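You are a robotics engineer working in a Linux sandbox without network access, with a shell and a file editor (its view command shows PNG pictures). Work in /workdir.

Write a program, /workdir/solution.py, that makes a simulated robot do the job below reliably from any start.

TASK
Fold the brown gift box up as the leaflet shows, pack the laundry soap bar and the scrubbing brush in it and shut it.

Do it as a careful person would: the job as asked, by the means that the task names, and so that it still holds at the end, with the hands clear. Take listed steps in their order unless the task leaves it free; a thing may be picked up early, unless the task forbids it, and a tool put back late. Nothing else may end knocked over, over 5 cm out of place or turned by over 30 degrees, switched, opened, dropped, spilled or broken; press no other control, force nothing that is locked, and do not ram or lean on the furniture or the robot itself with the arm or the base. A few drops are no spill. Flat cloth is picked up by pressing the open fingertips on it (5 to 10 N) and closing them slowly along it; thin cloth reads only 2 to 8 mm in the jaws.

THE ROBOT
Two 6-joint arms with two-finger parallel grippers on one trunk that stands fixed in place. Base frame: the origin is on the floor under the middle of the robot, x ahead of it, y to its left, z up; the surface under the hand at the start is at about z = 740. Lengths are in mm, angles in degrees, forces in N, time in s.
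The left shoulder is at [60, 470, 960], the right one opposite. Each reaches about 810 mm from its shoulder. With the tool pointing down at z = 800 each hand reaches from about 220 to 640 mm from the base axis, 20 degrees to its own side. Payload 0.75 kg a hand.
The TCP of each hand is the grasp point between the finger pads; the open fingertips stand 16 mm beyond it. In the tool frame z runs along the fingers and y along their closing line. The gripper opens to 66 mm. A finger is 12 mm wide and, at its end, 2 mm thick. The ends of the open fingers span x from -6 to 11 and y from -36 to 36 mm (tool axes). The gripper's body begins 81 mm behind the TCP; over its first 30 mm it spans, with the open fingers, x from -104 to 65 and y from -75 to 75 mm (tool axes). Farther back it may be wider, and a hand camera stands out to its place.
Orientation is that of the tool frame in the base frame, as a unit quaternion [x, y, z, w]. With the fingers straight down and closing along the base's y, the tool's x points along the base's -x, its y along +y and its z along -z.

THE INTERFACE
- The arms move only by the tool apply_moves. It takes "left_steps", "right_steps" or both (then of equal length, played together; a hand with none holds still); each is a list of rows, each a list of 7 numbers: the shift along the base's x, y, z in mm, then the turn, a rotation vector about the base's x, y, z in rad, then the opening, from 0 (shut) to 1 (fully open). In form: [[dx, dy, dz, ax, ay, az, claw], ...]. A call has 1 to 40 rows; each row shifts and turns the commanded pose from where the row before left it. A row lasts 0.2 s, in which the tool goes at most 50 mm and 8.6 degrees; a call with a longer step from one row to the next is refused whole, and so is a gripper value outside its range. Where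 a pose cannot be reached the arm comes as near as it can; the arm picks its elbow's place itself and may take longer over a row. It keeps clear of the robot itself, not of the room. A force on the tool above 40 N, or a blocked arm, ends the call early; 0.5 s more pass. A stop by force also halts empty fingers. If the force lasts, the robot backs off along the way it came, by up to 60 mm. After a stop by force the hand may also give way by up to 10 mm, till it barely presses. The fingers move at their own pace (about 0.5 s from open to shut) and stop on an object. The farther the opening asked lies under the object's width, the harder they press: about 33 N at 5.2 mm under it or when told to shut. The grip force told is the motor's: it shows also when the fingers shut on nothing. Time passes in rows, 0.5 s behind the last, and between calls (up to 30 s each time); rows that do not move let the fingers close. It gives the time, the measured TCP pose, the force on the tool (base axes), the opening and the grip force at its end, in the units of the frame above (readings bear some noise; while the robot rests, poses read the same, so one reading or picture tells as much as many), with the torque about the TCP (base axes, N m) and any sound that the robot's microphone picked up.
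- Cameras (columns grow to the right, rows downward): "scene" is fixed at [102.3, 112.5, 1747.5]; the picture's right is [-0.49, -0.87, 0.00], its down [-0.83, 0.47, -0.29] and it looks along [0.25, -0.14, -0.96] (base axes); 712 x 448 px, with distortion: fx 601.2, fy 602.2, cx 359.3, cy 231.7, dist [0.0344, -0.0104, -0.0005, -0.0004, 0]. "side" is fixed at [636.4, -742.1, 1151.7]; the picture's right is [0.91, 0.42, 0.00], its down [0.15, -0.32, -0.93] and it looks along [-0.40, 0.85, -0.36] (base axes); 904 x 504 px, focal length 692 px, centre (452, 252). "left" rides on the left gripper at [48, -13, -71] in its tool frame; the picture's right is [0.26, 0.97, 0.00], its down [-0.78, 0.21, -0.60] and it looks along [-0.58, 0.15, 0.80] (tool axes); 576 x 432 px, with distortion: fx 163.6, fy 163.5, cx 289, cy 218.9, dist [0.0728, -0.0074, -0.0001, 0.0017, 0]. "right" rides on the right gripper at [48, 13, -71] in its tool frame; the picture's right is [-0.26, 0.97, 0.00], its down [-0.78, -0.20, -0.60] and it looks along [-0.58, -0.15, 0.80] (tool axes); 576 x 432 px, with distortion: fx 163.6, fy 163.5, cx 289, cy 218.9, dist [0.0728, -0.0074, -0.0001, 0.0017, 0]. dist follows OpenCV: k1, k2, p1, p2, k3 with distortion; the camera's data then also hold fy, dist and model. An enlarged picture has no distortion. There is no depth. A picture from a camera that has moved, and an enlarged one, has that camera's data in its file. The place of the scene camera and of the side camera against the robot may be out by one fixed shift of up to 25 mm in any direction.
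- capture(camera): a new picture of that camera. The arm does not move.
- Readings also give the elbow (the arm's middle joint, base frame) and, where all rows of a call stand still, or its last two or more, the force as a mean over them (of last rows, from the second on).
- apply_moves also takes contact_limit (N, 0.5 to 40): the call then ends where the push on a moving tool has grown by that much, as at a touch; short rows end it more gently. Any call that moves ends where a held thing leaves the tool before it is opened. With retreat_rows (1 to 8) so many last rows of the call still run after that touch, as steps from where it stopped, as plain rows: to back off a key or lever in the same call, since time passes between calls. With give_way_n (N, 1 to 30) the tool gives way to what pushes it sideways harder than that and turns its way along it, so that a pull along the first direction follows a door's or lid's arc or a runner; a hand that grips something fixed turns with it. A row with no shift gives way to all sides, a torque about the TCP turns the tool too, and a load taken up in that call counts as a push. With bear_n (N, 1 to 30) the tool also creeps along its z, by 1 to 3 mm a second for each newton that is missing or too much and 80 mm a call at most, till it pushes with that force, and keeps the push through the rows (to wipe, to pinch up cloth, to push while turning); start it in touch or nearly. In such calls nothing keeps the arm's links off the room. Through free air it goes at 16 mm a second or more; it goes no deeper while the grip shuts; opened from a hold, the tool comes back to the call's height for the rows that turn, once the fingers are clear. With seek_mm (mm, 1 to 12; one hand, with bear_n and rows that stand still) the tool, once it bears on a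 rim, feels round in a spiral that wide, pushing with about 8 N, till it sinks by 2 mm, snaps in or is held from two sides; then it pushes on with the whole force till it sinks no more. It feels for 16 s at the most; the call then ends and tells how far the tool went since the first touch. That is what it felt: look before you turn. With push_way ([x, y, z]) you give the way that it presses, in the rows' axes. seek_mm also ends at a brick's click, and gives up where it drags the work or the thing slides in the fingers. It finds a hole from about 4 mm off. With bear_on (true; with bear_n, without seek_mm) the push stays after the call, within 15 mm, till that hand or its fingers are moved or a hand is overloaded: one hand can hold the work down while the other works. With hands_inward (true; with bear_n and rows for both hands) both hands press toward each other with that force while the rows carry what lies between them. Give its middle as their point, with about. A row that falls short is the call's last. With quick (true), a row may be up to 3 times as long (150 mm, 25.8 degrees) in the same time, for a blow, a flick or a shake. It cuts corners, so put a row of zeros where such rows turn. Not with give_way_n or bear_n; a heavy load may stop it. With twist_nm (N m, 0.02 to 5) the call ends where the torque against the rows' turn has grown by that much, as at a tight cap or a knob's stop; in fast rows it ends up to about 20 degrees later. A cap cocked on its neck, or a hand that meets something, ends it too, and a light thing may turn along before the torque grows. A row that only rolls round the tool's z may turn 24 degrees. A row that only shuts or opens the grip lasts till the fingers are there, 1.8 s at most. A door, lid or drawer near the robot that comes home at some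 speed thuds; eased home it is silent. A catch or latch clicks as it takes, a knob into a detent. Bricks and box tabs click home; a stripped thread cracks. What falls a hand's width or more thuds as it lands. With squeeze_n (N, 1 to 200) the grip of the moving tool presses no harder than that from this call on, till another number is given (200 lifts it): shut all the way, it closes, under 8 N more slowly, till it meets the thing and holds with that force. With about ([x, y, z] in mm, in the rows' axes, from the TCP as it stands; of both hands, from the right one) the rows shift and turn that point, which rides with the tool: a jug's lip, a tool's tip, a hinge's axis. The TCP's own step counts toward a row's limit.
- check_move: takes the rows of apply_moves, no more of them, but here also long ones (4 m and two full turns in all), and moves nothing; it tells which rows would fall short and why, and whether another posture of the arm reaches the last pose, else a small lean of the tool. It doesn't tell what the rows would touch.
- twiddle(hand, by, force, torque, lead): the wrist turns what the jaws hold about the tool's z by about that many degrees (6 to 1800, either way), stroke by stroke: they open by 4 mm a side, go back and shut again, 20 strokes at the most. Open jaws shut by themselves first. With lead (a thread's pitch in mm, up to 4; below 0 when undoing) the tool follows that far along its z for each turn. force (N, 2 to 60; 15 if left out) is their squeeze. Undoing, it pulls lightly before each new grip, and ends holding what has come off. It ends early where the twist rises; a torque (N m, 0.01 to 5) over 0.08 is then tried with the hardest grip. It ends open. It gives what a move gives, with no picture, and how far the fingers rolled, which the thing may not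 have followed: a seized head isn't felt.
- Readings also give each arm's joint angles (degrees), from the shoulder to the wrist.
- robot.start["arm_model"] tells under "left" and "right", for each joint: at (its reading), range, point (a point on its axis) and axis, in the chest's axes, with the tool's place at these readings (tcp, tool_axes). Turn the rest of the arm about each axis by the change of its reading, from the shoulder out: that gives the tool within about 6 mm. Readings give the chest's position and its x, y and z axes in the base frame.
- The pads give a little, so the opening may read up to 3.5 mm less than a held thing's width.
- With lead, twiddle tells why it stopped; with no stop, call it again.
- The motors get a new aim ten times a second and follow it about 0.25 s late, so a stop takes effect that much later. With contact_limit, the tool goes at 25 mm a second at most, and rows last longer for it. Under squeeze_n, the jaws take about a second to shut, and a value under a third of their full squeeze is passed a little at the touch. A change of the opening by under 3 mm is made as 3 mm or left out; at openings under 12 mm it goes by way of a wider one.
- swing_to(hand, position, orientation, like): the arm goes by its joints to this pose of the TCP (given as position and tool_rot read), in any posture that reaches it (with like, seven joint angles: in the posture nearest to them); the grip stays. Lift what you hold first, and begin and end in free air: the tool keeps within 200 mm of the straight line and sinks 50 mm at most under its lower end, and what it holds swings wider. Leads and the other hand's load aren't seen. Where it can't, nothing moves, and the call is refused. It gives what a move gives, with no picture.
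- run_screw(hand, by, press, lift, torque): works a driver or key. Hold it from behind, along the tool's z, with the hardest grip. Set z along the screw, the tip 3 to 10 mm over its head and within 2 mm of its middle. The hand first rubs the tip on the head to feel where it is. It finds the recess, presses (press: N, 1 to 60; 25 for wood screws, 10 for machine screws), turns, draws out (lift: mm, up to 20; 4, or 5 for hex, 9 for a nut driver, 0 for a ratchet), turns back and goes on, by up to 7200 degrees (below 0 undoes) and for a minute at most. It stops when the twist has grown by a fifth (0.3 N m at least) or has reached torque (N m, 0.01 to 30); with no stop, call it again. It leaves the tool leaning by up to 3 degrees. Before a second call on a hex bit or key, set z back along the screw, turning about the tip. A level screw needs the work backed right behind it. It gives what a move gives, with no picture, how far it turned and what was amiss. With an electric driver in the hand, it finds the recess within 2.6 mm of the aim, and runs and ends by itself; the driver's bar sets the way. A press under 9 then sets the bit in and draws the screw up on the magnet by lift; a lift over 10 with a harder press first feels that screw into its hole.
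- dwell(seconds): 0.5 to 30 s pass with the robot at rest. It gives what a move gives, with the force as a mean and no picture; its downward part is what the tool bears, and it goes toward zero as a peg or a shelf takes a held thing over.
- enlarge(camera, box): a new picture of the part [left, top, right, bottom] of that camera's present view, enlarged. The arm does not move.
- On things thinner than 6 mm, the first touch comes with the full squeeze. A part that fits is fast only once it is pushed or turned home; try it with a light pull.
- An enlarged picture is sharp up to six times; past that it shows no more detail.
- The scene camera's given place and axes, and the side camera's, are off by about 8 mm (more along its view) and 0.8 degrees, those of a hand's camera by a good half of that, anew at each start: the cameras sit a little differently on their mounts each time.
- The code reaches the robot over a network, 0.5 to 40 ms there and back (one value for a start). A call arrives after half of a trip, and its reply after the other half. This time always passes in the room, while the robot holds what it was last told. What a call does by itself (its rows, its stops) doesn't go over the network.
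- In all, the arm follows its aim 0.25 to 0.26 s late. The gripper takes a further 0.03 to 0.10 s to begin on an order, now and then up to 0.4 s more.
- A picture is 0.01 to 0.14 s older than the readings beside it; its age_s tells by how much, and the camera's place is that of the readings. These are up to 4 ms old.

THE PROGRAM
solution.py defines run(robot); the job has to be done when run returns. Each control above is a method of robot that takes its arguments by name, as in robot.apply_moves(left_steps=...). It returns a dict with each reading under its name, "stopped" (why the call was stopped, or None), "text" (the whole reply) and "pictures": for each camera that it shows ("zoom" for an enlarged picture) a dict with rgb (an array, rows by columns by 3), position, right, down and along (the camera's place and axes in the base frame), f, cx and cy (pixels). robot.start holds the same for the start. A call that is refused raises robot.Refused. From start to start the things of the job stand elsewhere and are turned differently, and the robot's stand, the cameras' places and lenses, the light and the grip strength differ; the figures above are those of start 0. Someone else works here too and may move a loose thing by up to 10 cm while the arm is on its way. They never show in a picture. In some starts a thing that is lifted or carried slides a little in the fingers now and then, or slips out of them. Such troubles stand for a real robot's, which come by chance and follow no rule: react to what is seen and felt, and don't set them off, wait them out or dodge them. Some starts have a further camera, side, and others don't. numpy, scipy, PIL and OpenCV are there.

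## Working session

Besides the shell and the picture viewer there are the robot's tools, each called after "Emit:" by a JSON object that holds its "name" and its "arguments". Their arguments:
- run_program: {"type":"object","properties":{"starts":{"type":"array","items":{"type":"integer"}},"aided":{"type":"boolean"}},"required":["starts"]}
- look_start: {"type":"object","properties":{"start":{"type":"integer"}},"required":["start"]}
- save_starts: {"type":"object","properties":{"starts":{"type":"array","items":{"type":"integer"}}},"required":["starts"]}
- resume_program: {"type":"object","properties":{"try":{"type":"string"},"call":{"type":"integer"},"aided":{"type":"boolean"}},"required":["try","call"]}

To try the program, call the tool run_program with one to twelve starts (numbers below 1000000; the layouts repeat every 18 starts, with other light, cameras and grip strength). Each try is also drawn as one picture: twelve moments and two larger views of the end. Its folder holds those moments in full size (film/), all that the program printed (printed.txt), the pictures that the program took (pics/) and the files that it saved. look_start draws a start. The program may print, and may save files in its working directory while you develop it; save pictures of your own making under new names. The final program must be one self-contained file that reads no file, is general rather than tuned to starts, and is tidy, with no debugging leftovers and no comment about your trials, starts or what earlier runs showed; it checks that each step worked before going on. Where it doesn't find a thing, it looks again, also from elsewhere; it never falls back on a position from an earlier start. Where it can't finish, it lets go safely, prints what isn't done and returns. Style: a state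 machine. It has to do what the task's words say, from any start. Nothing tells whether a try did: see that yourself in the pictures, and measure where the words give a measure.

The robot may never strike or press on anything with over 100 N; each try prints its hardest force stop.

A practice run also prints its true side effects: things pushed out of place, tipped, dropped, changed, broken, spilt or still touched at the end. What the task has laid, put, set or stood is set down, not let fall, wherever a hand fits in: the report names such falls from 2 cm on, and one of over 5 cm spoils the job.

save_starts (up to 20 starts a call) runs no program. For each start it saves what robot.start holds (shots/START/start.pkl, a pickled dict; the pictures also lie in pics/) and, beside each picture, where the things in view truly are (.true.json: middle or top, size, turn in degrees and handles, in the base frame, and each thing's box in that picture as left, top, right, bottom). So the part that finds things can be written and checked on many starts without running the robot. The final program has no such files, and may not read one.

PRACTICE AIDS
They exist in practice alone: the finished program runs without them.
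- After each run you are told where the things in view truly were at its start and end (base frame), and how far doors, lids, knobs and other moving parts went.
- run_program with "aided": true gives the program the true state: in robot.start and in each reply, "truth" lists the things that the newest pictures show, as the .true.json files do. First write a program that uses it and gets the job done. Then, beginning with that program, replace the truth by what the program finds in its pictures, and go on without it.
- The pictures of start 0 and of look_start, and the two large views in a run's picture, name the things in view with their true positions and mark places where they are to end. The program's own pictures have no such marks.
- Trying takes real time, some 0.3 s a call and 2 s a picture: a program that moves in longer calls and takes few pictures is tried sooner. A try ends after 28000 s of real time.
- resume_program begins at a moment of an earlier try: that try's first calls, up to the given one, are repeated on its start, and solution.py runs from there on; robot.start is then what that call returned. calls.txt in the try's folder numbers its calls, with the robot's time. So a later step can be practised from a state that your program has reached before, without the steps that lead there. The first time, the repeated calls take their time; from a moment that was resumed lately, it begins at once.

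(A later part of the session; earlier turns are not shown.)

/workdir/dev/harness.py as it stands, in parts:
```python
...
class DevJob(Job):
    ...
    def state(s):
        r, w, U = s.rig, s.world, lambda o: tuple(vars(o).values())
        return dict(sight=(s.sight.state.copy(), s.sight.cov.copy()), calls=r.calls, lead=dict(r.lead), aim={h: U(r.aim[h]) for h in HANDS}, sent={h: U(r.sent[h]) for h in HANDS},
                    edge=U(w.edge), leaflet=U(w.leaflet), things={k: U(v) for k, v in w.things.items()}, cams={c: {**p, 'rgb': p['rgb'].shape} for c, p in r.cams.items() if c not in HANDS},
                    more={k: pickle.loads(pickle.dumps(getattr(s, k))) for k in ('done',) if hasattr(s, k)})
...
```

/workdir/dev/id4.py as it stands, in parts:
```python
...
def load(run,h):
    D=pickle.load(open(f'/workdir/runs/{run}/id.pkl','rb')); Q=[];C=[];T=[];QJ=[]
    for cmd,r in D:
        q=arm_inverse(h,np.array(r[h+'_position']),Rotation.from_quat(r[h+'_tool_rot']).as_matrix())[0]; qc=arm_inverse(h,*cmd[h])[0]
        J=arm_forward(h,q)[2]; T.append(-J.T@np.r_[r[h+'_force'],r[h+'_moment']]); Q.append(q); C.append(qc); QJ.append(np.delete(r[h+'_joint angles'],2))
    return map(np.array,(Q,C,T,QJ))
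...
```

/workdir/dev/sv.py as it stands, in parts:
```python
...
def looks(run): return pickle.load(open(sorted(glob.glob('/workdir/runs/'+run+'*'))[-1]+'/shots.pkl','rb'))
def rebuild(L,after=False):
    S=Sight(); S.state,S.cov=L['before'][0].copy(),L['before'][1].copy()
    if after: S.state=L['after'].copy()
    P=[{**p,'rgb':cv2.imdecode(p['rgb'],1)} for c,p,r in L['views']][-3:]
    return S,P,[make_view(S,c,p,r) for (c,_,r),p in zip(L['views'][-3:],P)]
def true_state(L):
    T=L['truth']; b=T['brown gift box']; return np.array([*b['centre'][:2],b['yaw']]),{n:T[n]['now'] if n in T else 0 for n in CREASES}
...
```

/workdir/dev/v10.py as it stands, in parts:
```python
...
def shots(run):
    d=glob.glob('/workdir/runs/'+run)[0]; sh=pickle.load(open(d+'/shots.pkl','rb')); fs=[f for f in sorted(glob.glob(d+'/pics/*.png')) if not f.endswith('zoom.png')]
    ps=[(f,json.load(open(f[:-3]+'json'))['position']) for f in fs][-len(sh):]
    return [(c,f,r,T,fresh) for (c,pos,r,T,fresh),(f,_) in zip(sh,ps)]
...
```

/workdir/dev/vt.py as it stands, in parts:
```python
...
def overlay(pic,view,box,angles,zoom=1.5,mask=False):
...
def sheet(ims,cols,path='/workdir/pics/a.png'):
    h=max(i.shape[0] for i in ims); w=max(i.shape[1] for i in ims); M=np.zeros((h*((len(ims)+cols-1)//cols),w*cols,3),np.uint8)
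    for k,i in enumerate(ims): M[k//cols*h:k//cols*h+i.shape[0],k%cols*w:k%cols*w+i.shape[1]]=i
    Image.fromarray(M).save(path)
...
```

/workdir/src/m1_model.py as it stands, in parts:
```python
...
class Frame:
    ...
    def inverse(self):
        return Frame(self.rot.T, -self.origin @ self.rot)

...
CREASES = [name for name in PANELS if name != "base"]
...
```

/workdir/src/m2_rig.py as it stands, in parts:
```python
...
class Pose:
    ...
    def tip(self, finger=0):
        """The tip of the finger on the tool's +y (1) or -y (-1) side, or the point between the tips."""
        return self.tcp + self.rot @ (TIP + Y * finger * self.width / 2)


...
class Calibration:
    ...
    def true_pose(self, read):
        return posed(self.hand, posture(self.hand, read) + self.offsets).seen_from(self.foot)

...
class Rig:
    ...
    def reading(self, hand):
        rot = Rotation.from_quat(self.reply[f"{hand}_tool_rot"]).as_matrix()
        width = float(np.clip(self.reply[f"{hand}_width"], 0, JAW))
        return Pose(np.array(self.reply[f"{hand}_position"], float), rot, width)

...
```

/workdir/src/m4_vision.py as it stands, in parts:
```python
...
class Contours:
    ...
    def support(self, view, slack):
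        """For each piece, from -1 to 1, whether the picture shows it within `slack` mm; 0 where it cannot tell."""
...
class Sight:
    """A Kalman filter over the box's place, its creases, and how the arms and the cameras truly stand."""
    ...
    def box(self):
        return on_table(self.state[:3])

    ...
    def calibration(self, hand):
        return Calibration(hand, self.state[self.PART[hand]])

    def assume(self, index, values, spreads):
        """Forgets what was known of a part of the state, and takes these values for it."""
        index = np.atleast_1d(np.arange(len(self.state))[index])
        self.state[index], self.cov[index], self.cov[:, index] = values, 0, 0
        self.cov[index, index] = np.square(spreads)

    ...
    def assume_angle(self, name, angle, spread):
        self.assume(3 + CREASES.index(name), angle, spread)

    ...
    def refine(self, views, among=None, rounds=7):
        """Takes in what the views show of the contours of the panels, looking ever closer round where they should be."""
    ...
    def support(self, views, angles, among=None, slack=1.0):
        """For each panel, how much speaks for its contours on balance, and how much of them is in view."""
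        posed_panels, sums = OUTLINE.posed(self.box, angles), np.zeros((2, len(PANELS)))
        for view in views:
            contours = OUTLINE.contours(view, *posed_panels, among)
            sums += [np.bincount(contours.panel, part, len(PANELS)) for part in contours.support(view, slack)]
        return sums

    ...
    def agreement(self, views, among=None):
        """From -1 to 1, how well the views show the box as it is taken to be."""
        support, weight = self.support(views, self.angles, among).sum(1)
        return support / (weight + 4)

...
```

```bash
cd /workdir; cat dev/sv.py dev/rt.py; python3 - <<'EOF'
import pickle
S=pickle.load(open('/workdir/runs/057_start15/shots.pkl','rb'))
print([(i,s['tag'],s['calls'],len(s['views'])) for i,s in enumerate(S)])
EOF
```

```text
# usage: sv.py RUN k [k..]  : overlays of the k-th look ; importable helpers
from vt import *
def looks(run): return pickle.load(open(sorted(glob.glob('/workdir/runs/'+run+'*'))[-1]+'/shots.pkl','rb'))
def rebuild(L,after=False):
    S=Sight(); S.state,S.cov=L['before'][0].copy(),L['before'][1].copy()
    if after: S.state=L['after'].copy()
    P=[{**p,'rgb':cv2.imdecode(p['rgb'],1)} for c,p,r in L['views']][-3:]
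    return S,P,[make_view(S,c,p,r) for (c,_,r),p in zip(L['views'][-3:],P)]
def true_state(L):
    T=L['truth']; b=T['brown gift box']; return np.array([*b['centre'][:2],b['yaw']]),{n:T[n]['now'] if n in T else 0 for n in CREASES}
if __name__=='__main__':
    Ls=looks(sys.argv[1]); ims=[]; print([(k,L['tag'][0],L['calls']) for k,L in enumerate(Ls)])
    for k in sys.argv[2:]:
        S,P,V=rebuild(Ls[int(k)],True); row=[overlay(p,v,S.box,S.angles,432/p['rgb'].shape[0],True) for p,v in zip(P,V)]
        ims+=row+[row[0]*0]*(3-len(row))
    if ims: sheet(ims,3)
# usage: rt.py RUN.. : replays the surveys of runs with the present tracker (each from the true angles of the look before)
from sv import *
for run in sys.argv[1:]:
  Ls=looks(run)
  for k,L in enumerate(Ls):
    if L['tag']!='survey' or len(L['views'])<3: continue
    S,P,V=rebuild(L); tp,ta=true_state(L); t=time.time()
    if k:
        old=true_state(Ls[k-1])[1]
        for j,n in enumerate(CREASES):
            if n not in L['doubtful']: S.state[3+j]=old[n]
    try: S.track(V,L['doubtful'])
    except Trouble as e: print(e)
    print(k,(S.state[:3]-tp).round(),f'{S.agreement(V):.2f}',*[f"{''.join(w[0] for w in n.split())}{ta[n]:.0f}{a-ta[n]:+.0f}" for n,a in S.angles.items() if abs(a-ta[n])>2 or n in L['doubtful']],f'{time.time()-t:.1f}s')
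[(0, 'glance', 705, 1), (1, 'survey', 715, 3), (2, 'glance', 718, 1), (3, 'survey', 723, 3), (4, 'glance', 725, 1), (5, 'glance', 729, 1), (6, 'survey', 739, 3), (7, 'spot', 741, 1), (8, 'glance', 748, 1), (9, 'survey', 758, 3), (10, 'spot', 761, 1), (11, 'glance', 767, 1), (12, 'survey', 772, 3)]
```

```bash
cd /workdir/dev; cat > v16.py <<'EOF'
from sv import *
Ls=looks('057'); ims=[]
for k in (2,4,7,8,10,11):
    S,P,V=rebuild(Ls[k]); a0=S.agreement(V); S.refine(V); print(k,f'{a0:.2f} {S.agreement(V):.2f}',S.support(V,S.angles).round(1))
    ims.append(overlay(P[0],V[0],S.box,S.angles,0.8,True))
sheet(ims,3)
EOF
timeout 100 python3 v16.py
```

```text
2 0.14 0.33 [[ 0.   0.   4.   4.   0.   0.   0.   6.   0.  -0.5  0.   0.   0.  -5.1  0. ]
 [ 0.   0.   4.   4.   0.   0.   0.   6.   0.   2.1  0.   0.   0.   5.1  0. ]]
4 -0.17 0.44 [[ 0.   1.   4.5  4.   1.6  0.   0.   8.   0.  -1.3  0.   1.   0.  -4.7  0. ]
 [ 0.   1.   4.5  4.   2.   0.   0.   8.   0.   2.8  0.   1.   0.   4.8  0. ]]
7 -0.44 -0.45 [[ 0.   0.  -1.8 -1.8  0.   0.   0.   0.   0.   0.   0.   0.   0.   0.   0. ]
 [ 0.   0.   2.1  2.1  0.   0.   0.   0.   0.   0.   0.   0.   0.   0.   0. ]]
8 0.23 0.70 [[ 0.   4.   6.8  4.   0.   0.   9.2  6.   0.  -2.5  0.4  8.   2.4 -1.4  2.1]
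 [ 0.   4.   9.2  4.2  0.   0.   9.2  6.   0.   2.5  0.4  8.   4.8  1.4  2.1]]
10 0.00 0.00 [[0. 0. 0. 0. 0. 0. 0. 0. 0. 0. 0. 0. 0. 0. 0.]
 [0. 0. 0. 0. 0. 0. 0. 0. 0. 0. 0. 0. 0. 0. 0.]]
11 -0.13 0.17 [[ 0.  -0.8  0.9  1.4 -0.7 -0.8  6.1  5.   0.  -0.4  0.  -3.2  0.  -2.7  1.6]
 [ 0.   1.   2.4  1.4  0.7  0.8  6.1  5.   0.   0.5  0.   4.   0.   4.6  7.7]]
```

View /workdir/pics/a.png

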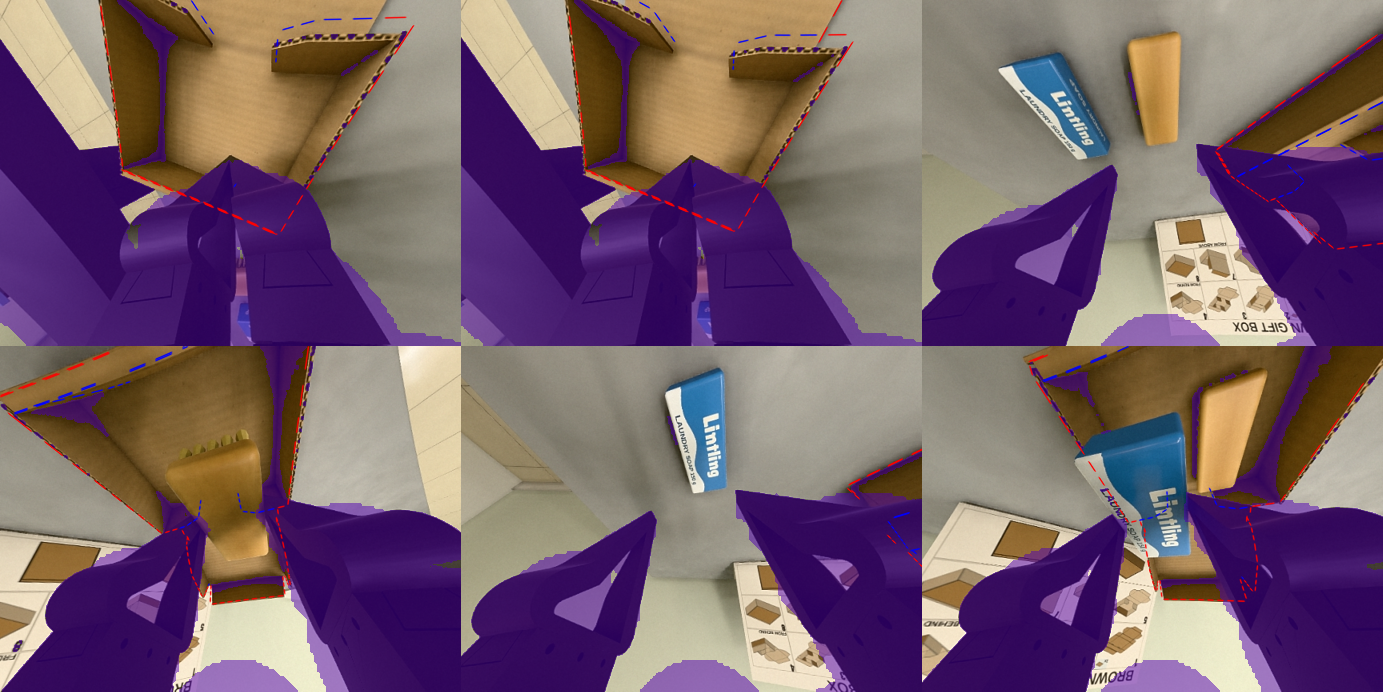

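```bash
cd /workdir/dev; cat > v17.py <<'EOF'
from sv import *
I=lambda v:','.join(f'{x:.0f}' for x in v)
for run in sys.argv[1:]:
  for k,L in enumerate(looks(run)):
    if L['tag']!='glance' or len(L['views'])!=1: continue
    S,P,V=rebuild(L); h=V[0].source; tp,ta=true_state(L)
    S0=Sight(); S0.state=S.state.copy()
    rel0=S.box.inverse()(S.calibration(h).true_pose(V[0].reading).tip())
    Sa=Sight(); Sa.state=L['after']; rela=Sa.box.inverse()(Sa.calibration(h).true_pose(V[0].reading).tip())
    S.assume(slice(0,3),tp,(0.3,0.3,0.4))
    for n in CREASES: S.assume_angle(n,ta[n],1.0)
    i=S.PART[h].start+6; S.cov[i:i+3,i:i+3]+=np.eye(3)*36
    S.refine(V,rounds=9); rel=S.box.inverse()(S.calibration(h).true_pose(V[0].reading).tip())
    print(run,k,h[0],'tip',I(V[0].reading.tcp),'before-fit',I(rel0-rel),'after-fit',I(rela-rel),f'agree {S.agreement(V):.2f}','sd',I(np.sqrt(np.diag(S.cov)[i:i+3])))
EOF
timeout 500 python3 v17.py 046 056 057
```

```text
046 0 r tip 309,58,831 before-fit -1,4,0 after-fit -0,1,-0 agree 0.86 sd 3,2,3
046 1 l tip 491,196,861 before-fit 4,2,-2 after-fit 1,2,-1 agree 0.85 sd 2,2,2
046 3 l tip 436,95,831 before-fit 1,-0,-0 after-fit 0,-0,-0 agree 0.83 sd 2,2,2
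046 4 r tip 305,-70,860 before-fit -2,0,3 after-fit -0,1,1 agree 0.89 sd 3,2,2
046 6 l tip 392,120,830 before-fit 0,-1,0 after-fit 0,-0,-0 agree 0.85 sd 2,2,1
046 7 r tip 376,-68,856 before-fit -3,-1,-0 after-fit -0,-1,-0 agree 0.87 sd 2,2,2
046 9 r tip 381,2,834 before-fit -2,1,-2 after-fit -0,-1,-0 agree 0.68 sd 3,2,2
046 10 l tip 438,181,854 before-fit 6,3,-1 after-fit 0,-0,-0 agree 0.88 sd 2,2,2
046 14 l tip 368,100,828 before-fit -0,-1,-1 after-fit 0,-0,-0 agree 0.86 sd 2,2,1
046 15 r tip 447,-97,846 before-fit -4,-5,-1 after-fit -0,1,-1 agree 0.80 sd 2,2,2
046 17 r tip 360,-8,831 before-fit -6,-2,0 after-fit -1,-0,0 agree 0.82 sd 2,2,2
046 18 l tip 300,154,843 before-fit 2,3,1 after-fit 1,2,0 agree 0.88 sd 2,2,2
046 20 l tip 331,54,829 before-fit 0,-0,-0 after-fit 0,-0,0 agree 0.79 sd 2,2,2
046 21 r tip 485,-32,900 before-fit -4,-5,-2 after-fit -0,-0,-1 agree 0.89 sd 2,2,2
046 23 r tip 366,-54,828 before-fit -6,-2,1 after-fit -1,-0,1 agree 0.87 sd 2,2,2
046 24 l tip 279,109,894 before-fit 3,0,-0 after-fit 0,0,-0 agree 0.87 sd 2,2,1
046 26 r tip 327,-110,852 before-fit -5,-4,1 after-fit -0,-1,0 agree 0.87 sd 2,2,2
046 28 l tip 399,86,830 before-fit -1,1,-3 after-fit -0,1,-2 agree 0.85 sd 2,2,2
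046 29 r tip 307,-141,858 before-fit -2,-5,-0 after-fit 0,-0,-0 agree 0.92 sd 2,2,2
056 0 l tip 485,320,850 before-fit -0,2,1 after-fit -0,0,2 agree 0.83 sd 2,2,3
056 2 l tip 340,270,850 before-fit -1,-1,2 after-fit -0,-0,1 agree 0.84 sd 2,2,3
056 6 l tip 475,134,828 before-fit -2,1,3 after-fit -0,1,3 agree 0.87 sd 2,2,2
056 7 r tip 292,8,857 before-fit -1,0,3 after-fit -0,0,2 agree 0.86 sd 2,2,1
056 9 l tip 517,144,850 before-fit -1,0,3 after-fit -0,0,3 agree 0.79 sd 2,2,2
056 11 l tip 524,139,851 before-fit -0,1,2 after-fit 0,0,2 agree 0.79 sd 2,2,2
056 13 r tip 429,62,834 before-fit -2,2,-1 after-fit 0,0,-0 agree 0.89 sd 2,2,1
056 14 l tip 435,200,857 before-fit 7,1,1 after-fit -0,0,1 agree 0.88 sd 2,2,2
056 16 l tip 539,129,851 before-fit -0,2,1 after-fit 0,0,2 agree 0.84 sd 2,2,2
056 20 r tip 411,16,836 before-fit -4,3,-1 after-fit -1,1,-1 agree 0.85 sd 3,2,2
056 21 l tip 525,140,857 before-fit 7,-3,-2 after-fit -0,-0,-1 agree 0.83 sd 2,2,2
056 25 r tip 360,41,829 before-fit -1,0,1 after-fit -1,1,1 agree 0.76 sd 2,2,1
056 26 l tip 278,296,858 before-fit 1,6,-1 after-fit 0,-0,-1 agree 0.82 sd 2,2,2
056 28 r tip 371,48,831 before-fit -6,2,-2 after-fit -2,4,-2 agree 0.80 sd 2,2,1
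056 29 l tip 264,287,886 before-fit 5,5,-1 after-fit -0,-1,-1 agree 0.85 sd 2,2,1
056 31 r tip 371,52,832 before-fit -6,1,-1 after-fit -2,0,-1 agree 0.75 sd 2,2,1
056 32 l tip 257,284,898 before-fit 5,2,-0 after-fit -0,0,-0 agree 0.87 sd 2,2,1
057 0 r tip 549,-194,866 before-fit -4,1,-1 after-fit -2,-1,0 agree 0.36 sd 2,2,2
057 2 r tip 415,-27,829 before-fit -2,-1,-6 after-fit -2,-1,-6 agree 0.66 sd 2,2,1
057 4 r tip 417,-26,834 before-fit -4,-2,-4 after-fit -1,-4,-2 agree 0.87 sd 2,2,1
057 5 l tip 448,210,855 before-fit 0,-1,-1 after-fit -2,-2,-0 agree 0.90 sd 2,2,2
057 8 r tip 369,33,866 before-fit -1,6,1 after-fit 0,8,-0 agree 0.35 sd 2,2,2
057 11 r tip 419,-7,864 before-fit -5,-0,0 after-fit -5,-0,0 agree 0.13 sd 3,2,2
```

```bash
cd /workdir && wc -l src/*.py dev/*.py | tail -80
```

```text
   267 src/m1_model.py
   231 src/m2_rig.py
   216 src/m3_plan.py
   460 src/m4_vision.py
   607 src/m5_skills.py
   253 src/m6_slide.py
   251 src/m7_job.py
    14 dev/creep.py
    12 dev/dbg1.py
    32 dev/dry.py
    19 dev/e1.py
    34 dev/e2.py
    35 dev/e3.py
    23 dev/e4.py
    43 dev/e5.py
    20 dev/e6.py
    10 dev/e7.py
   102 dev/exp2.py
    68 dev/exp_lib.py
    23 dev/feas.py
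    12 dev/feas2.py
     5 dev/feas3.py
    20 dev/handview.py
   114 dev/harness.py
    23 dev/id1.py
    15 dev/id2.py
    16 dev/id3.py
    28 dev/id4.py
     6 dev/id5.py
    23 dev/id6.py
    21 dev/id7.py
    11 dev/jl.py
    27 dev/kin.py
    14 dev/lg.py
    19 dev/mont.py
    18 dev/pickreach.py
     5 dev/pl.py
     5 dev/resume.py
    12 dev/rooms.py
    14 dev/rt.py
     2 dev/saved.py
    16 dev/sv.py
     6 dev/t1.py
    29 dev/t2.py
    28 dev/t3.py
    33 dev/t4.py
     7 dev/t5.py
     8 dev/t6.py
    13 dev/top.py
     9 dev/tr.py
    25 dev/util.py
     6 dev/v1.py
    24 dev/v10.py
    22 dev/v11.py
    12 dev/v12.py
     8 dev/v13.py
    18 dev/v14.py
    14 dev/v15.py
     6 dev/v16.py
    14 dev/v17.py
    31 dev/v2.py
    39 dev/v3.py
    15 dev/v4.py
    28 dev/v5.py
    48 dev/v6.py
    61 dev/v7.py
    11 dev/v8.py
    14 dev/v9.py
    35 dev/vt.py
  3710 total
```

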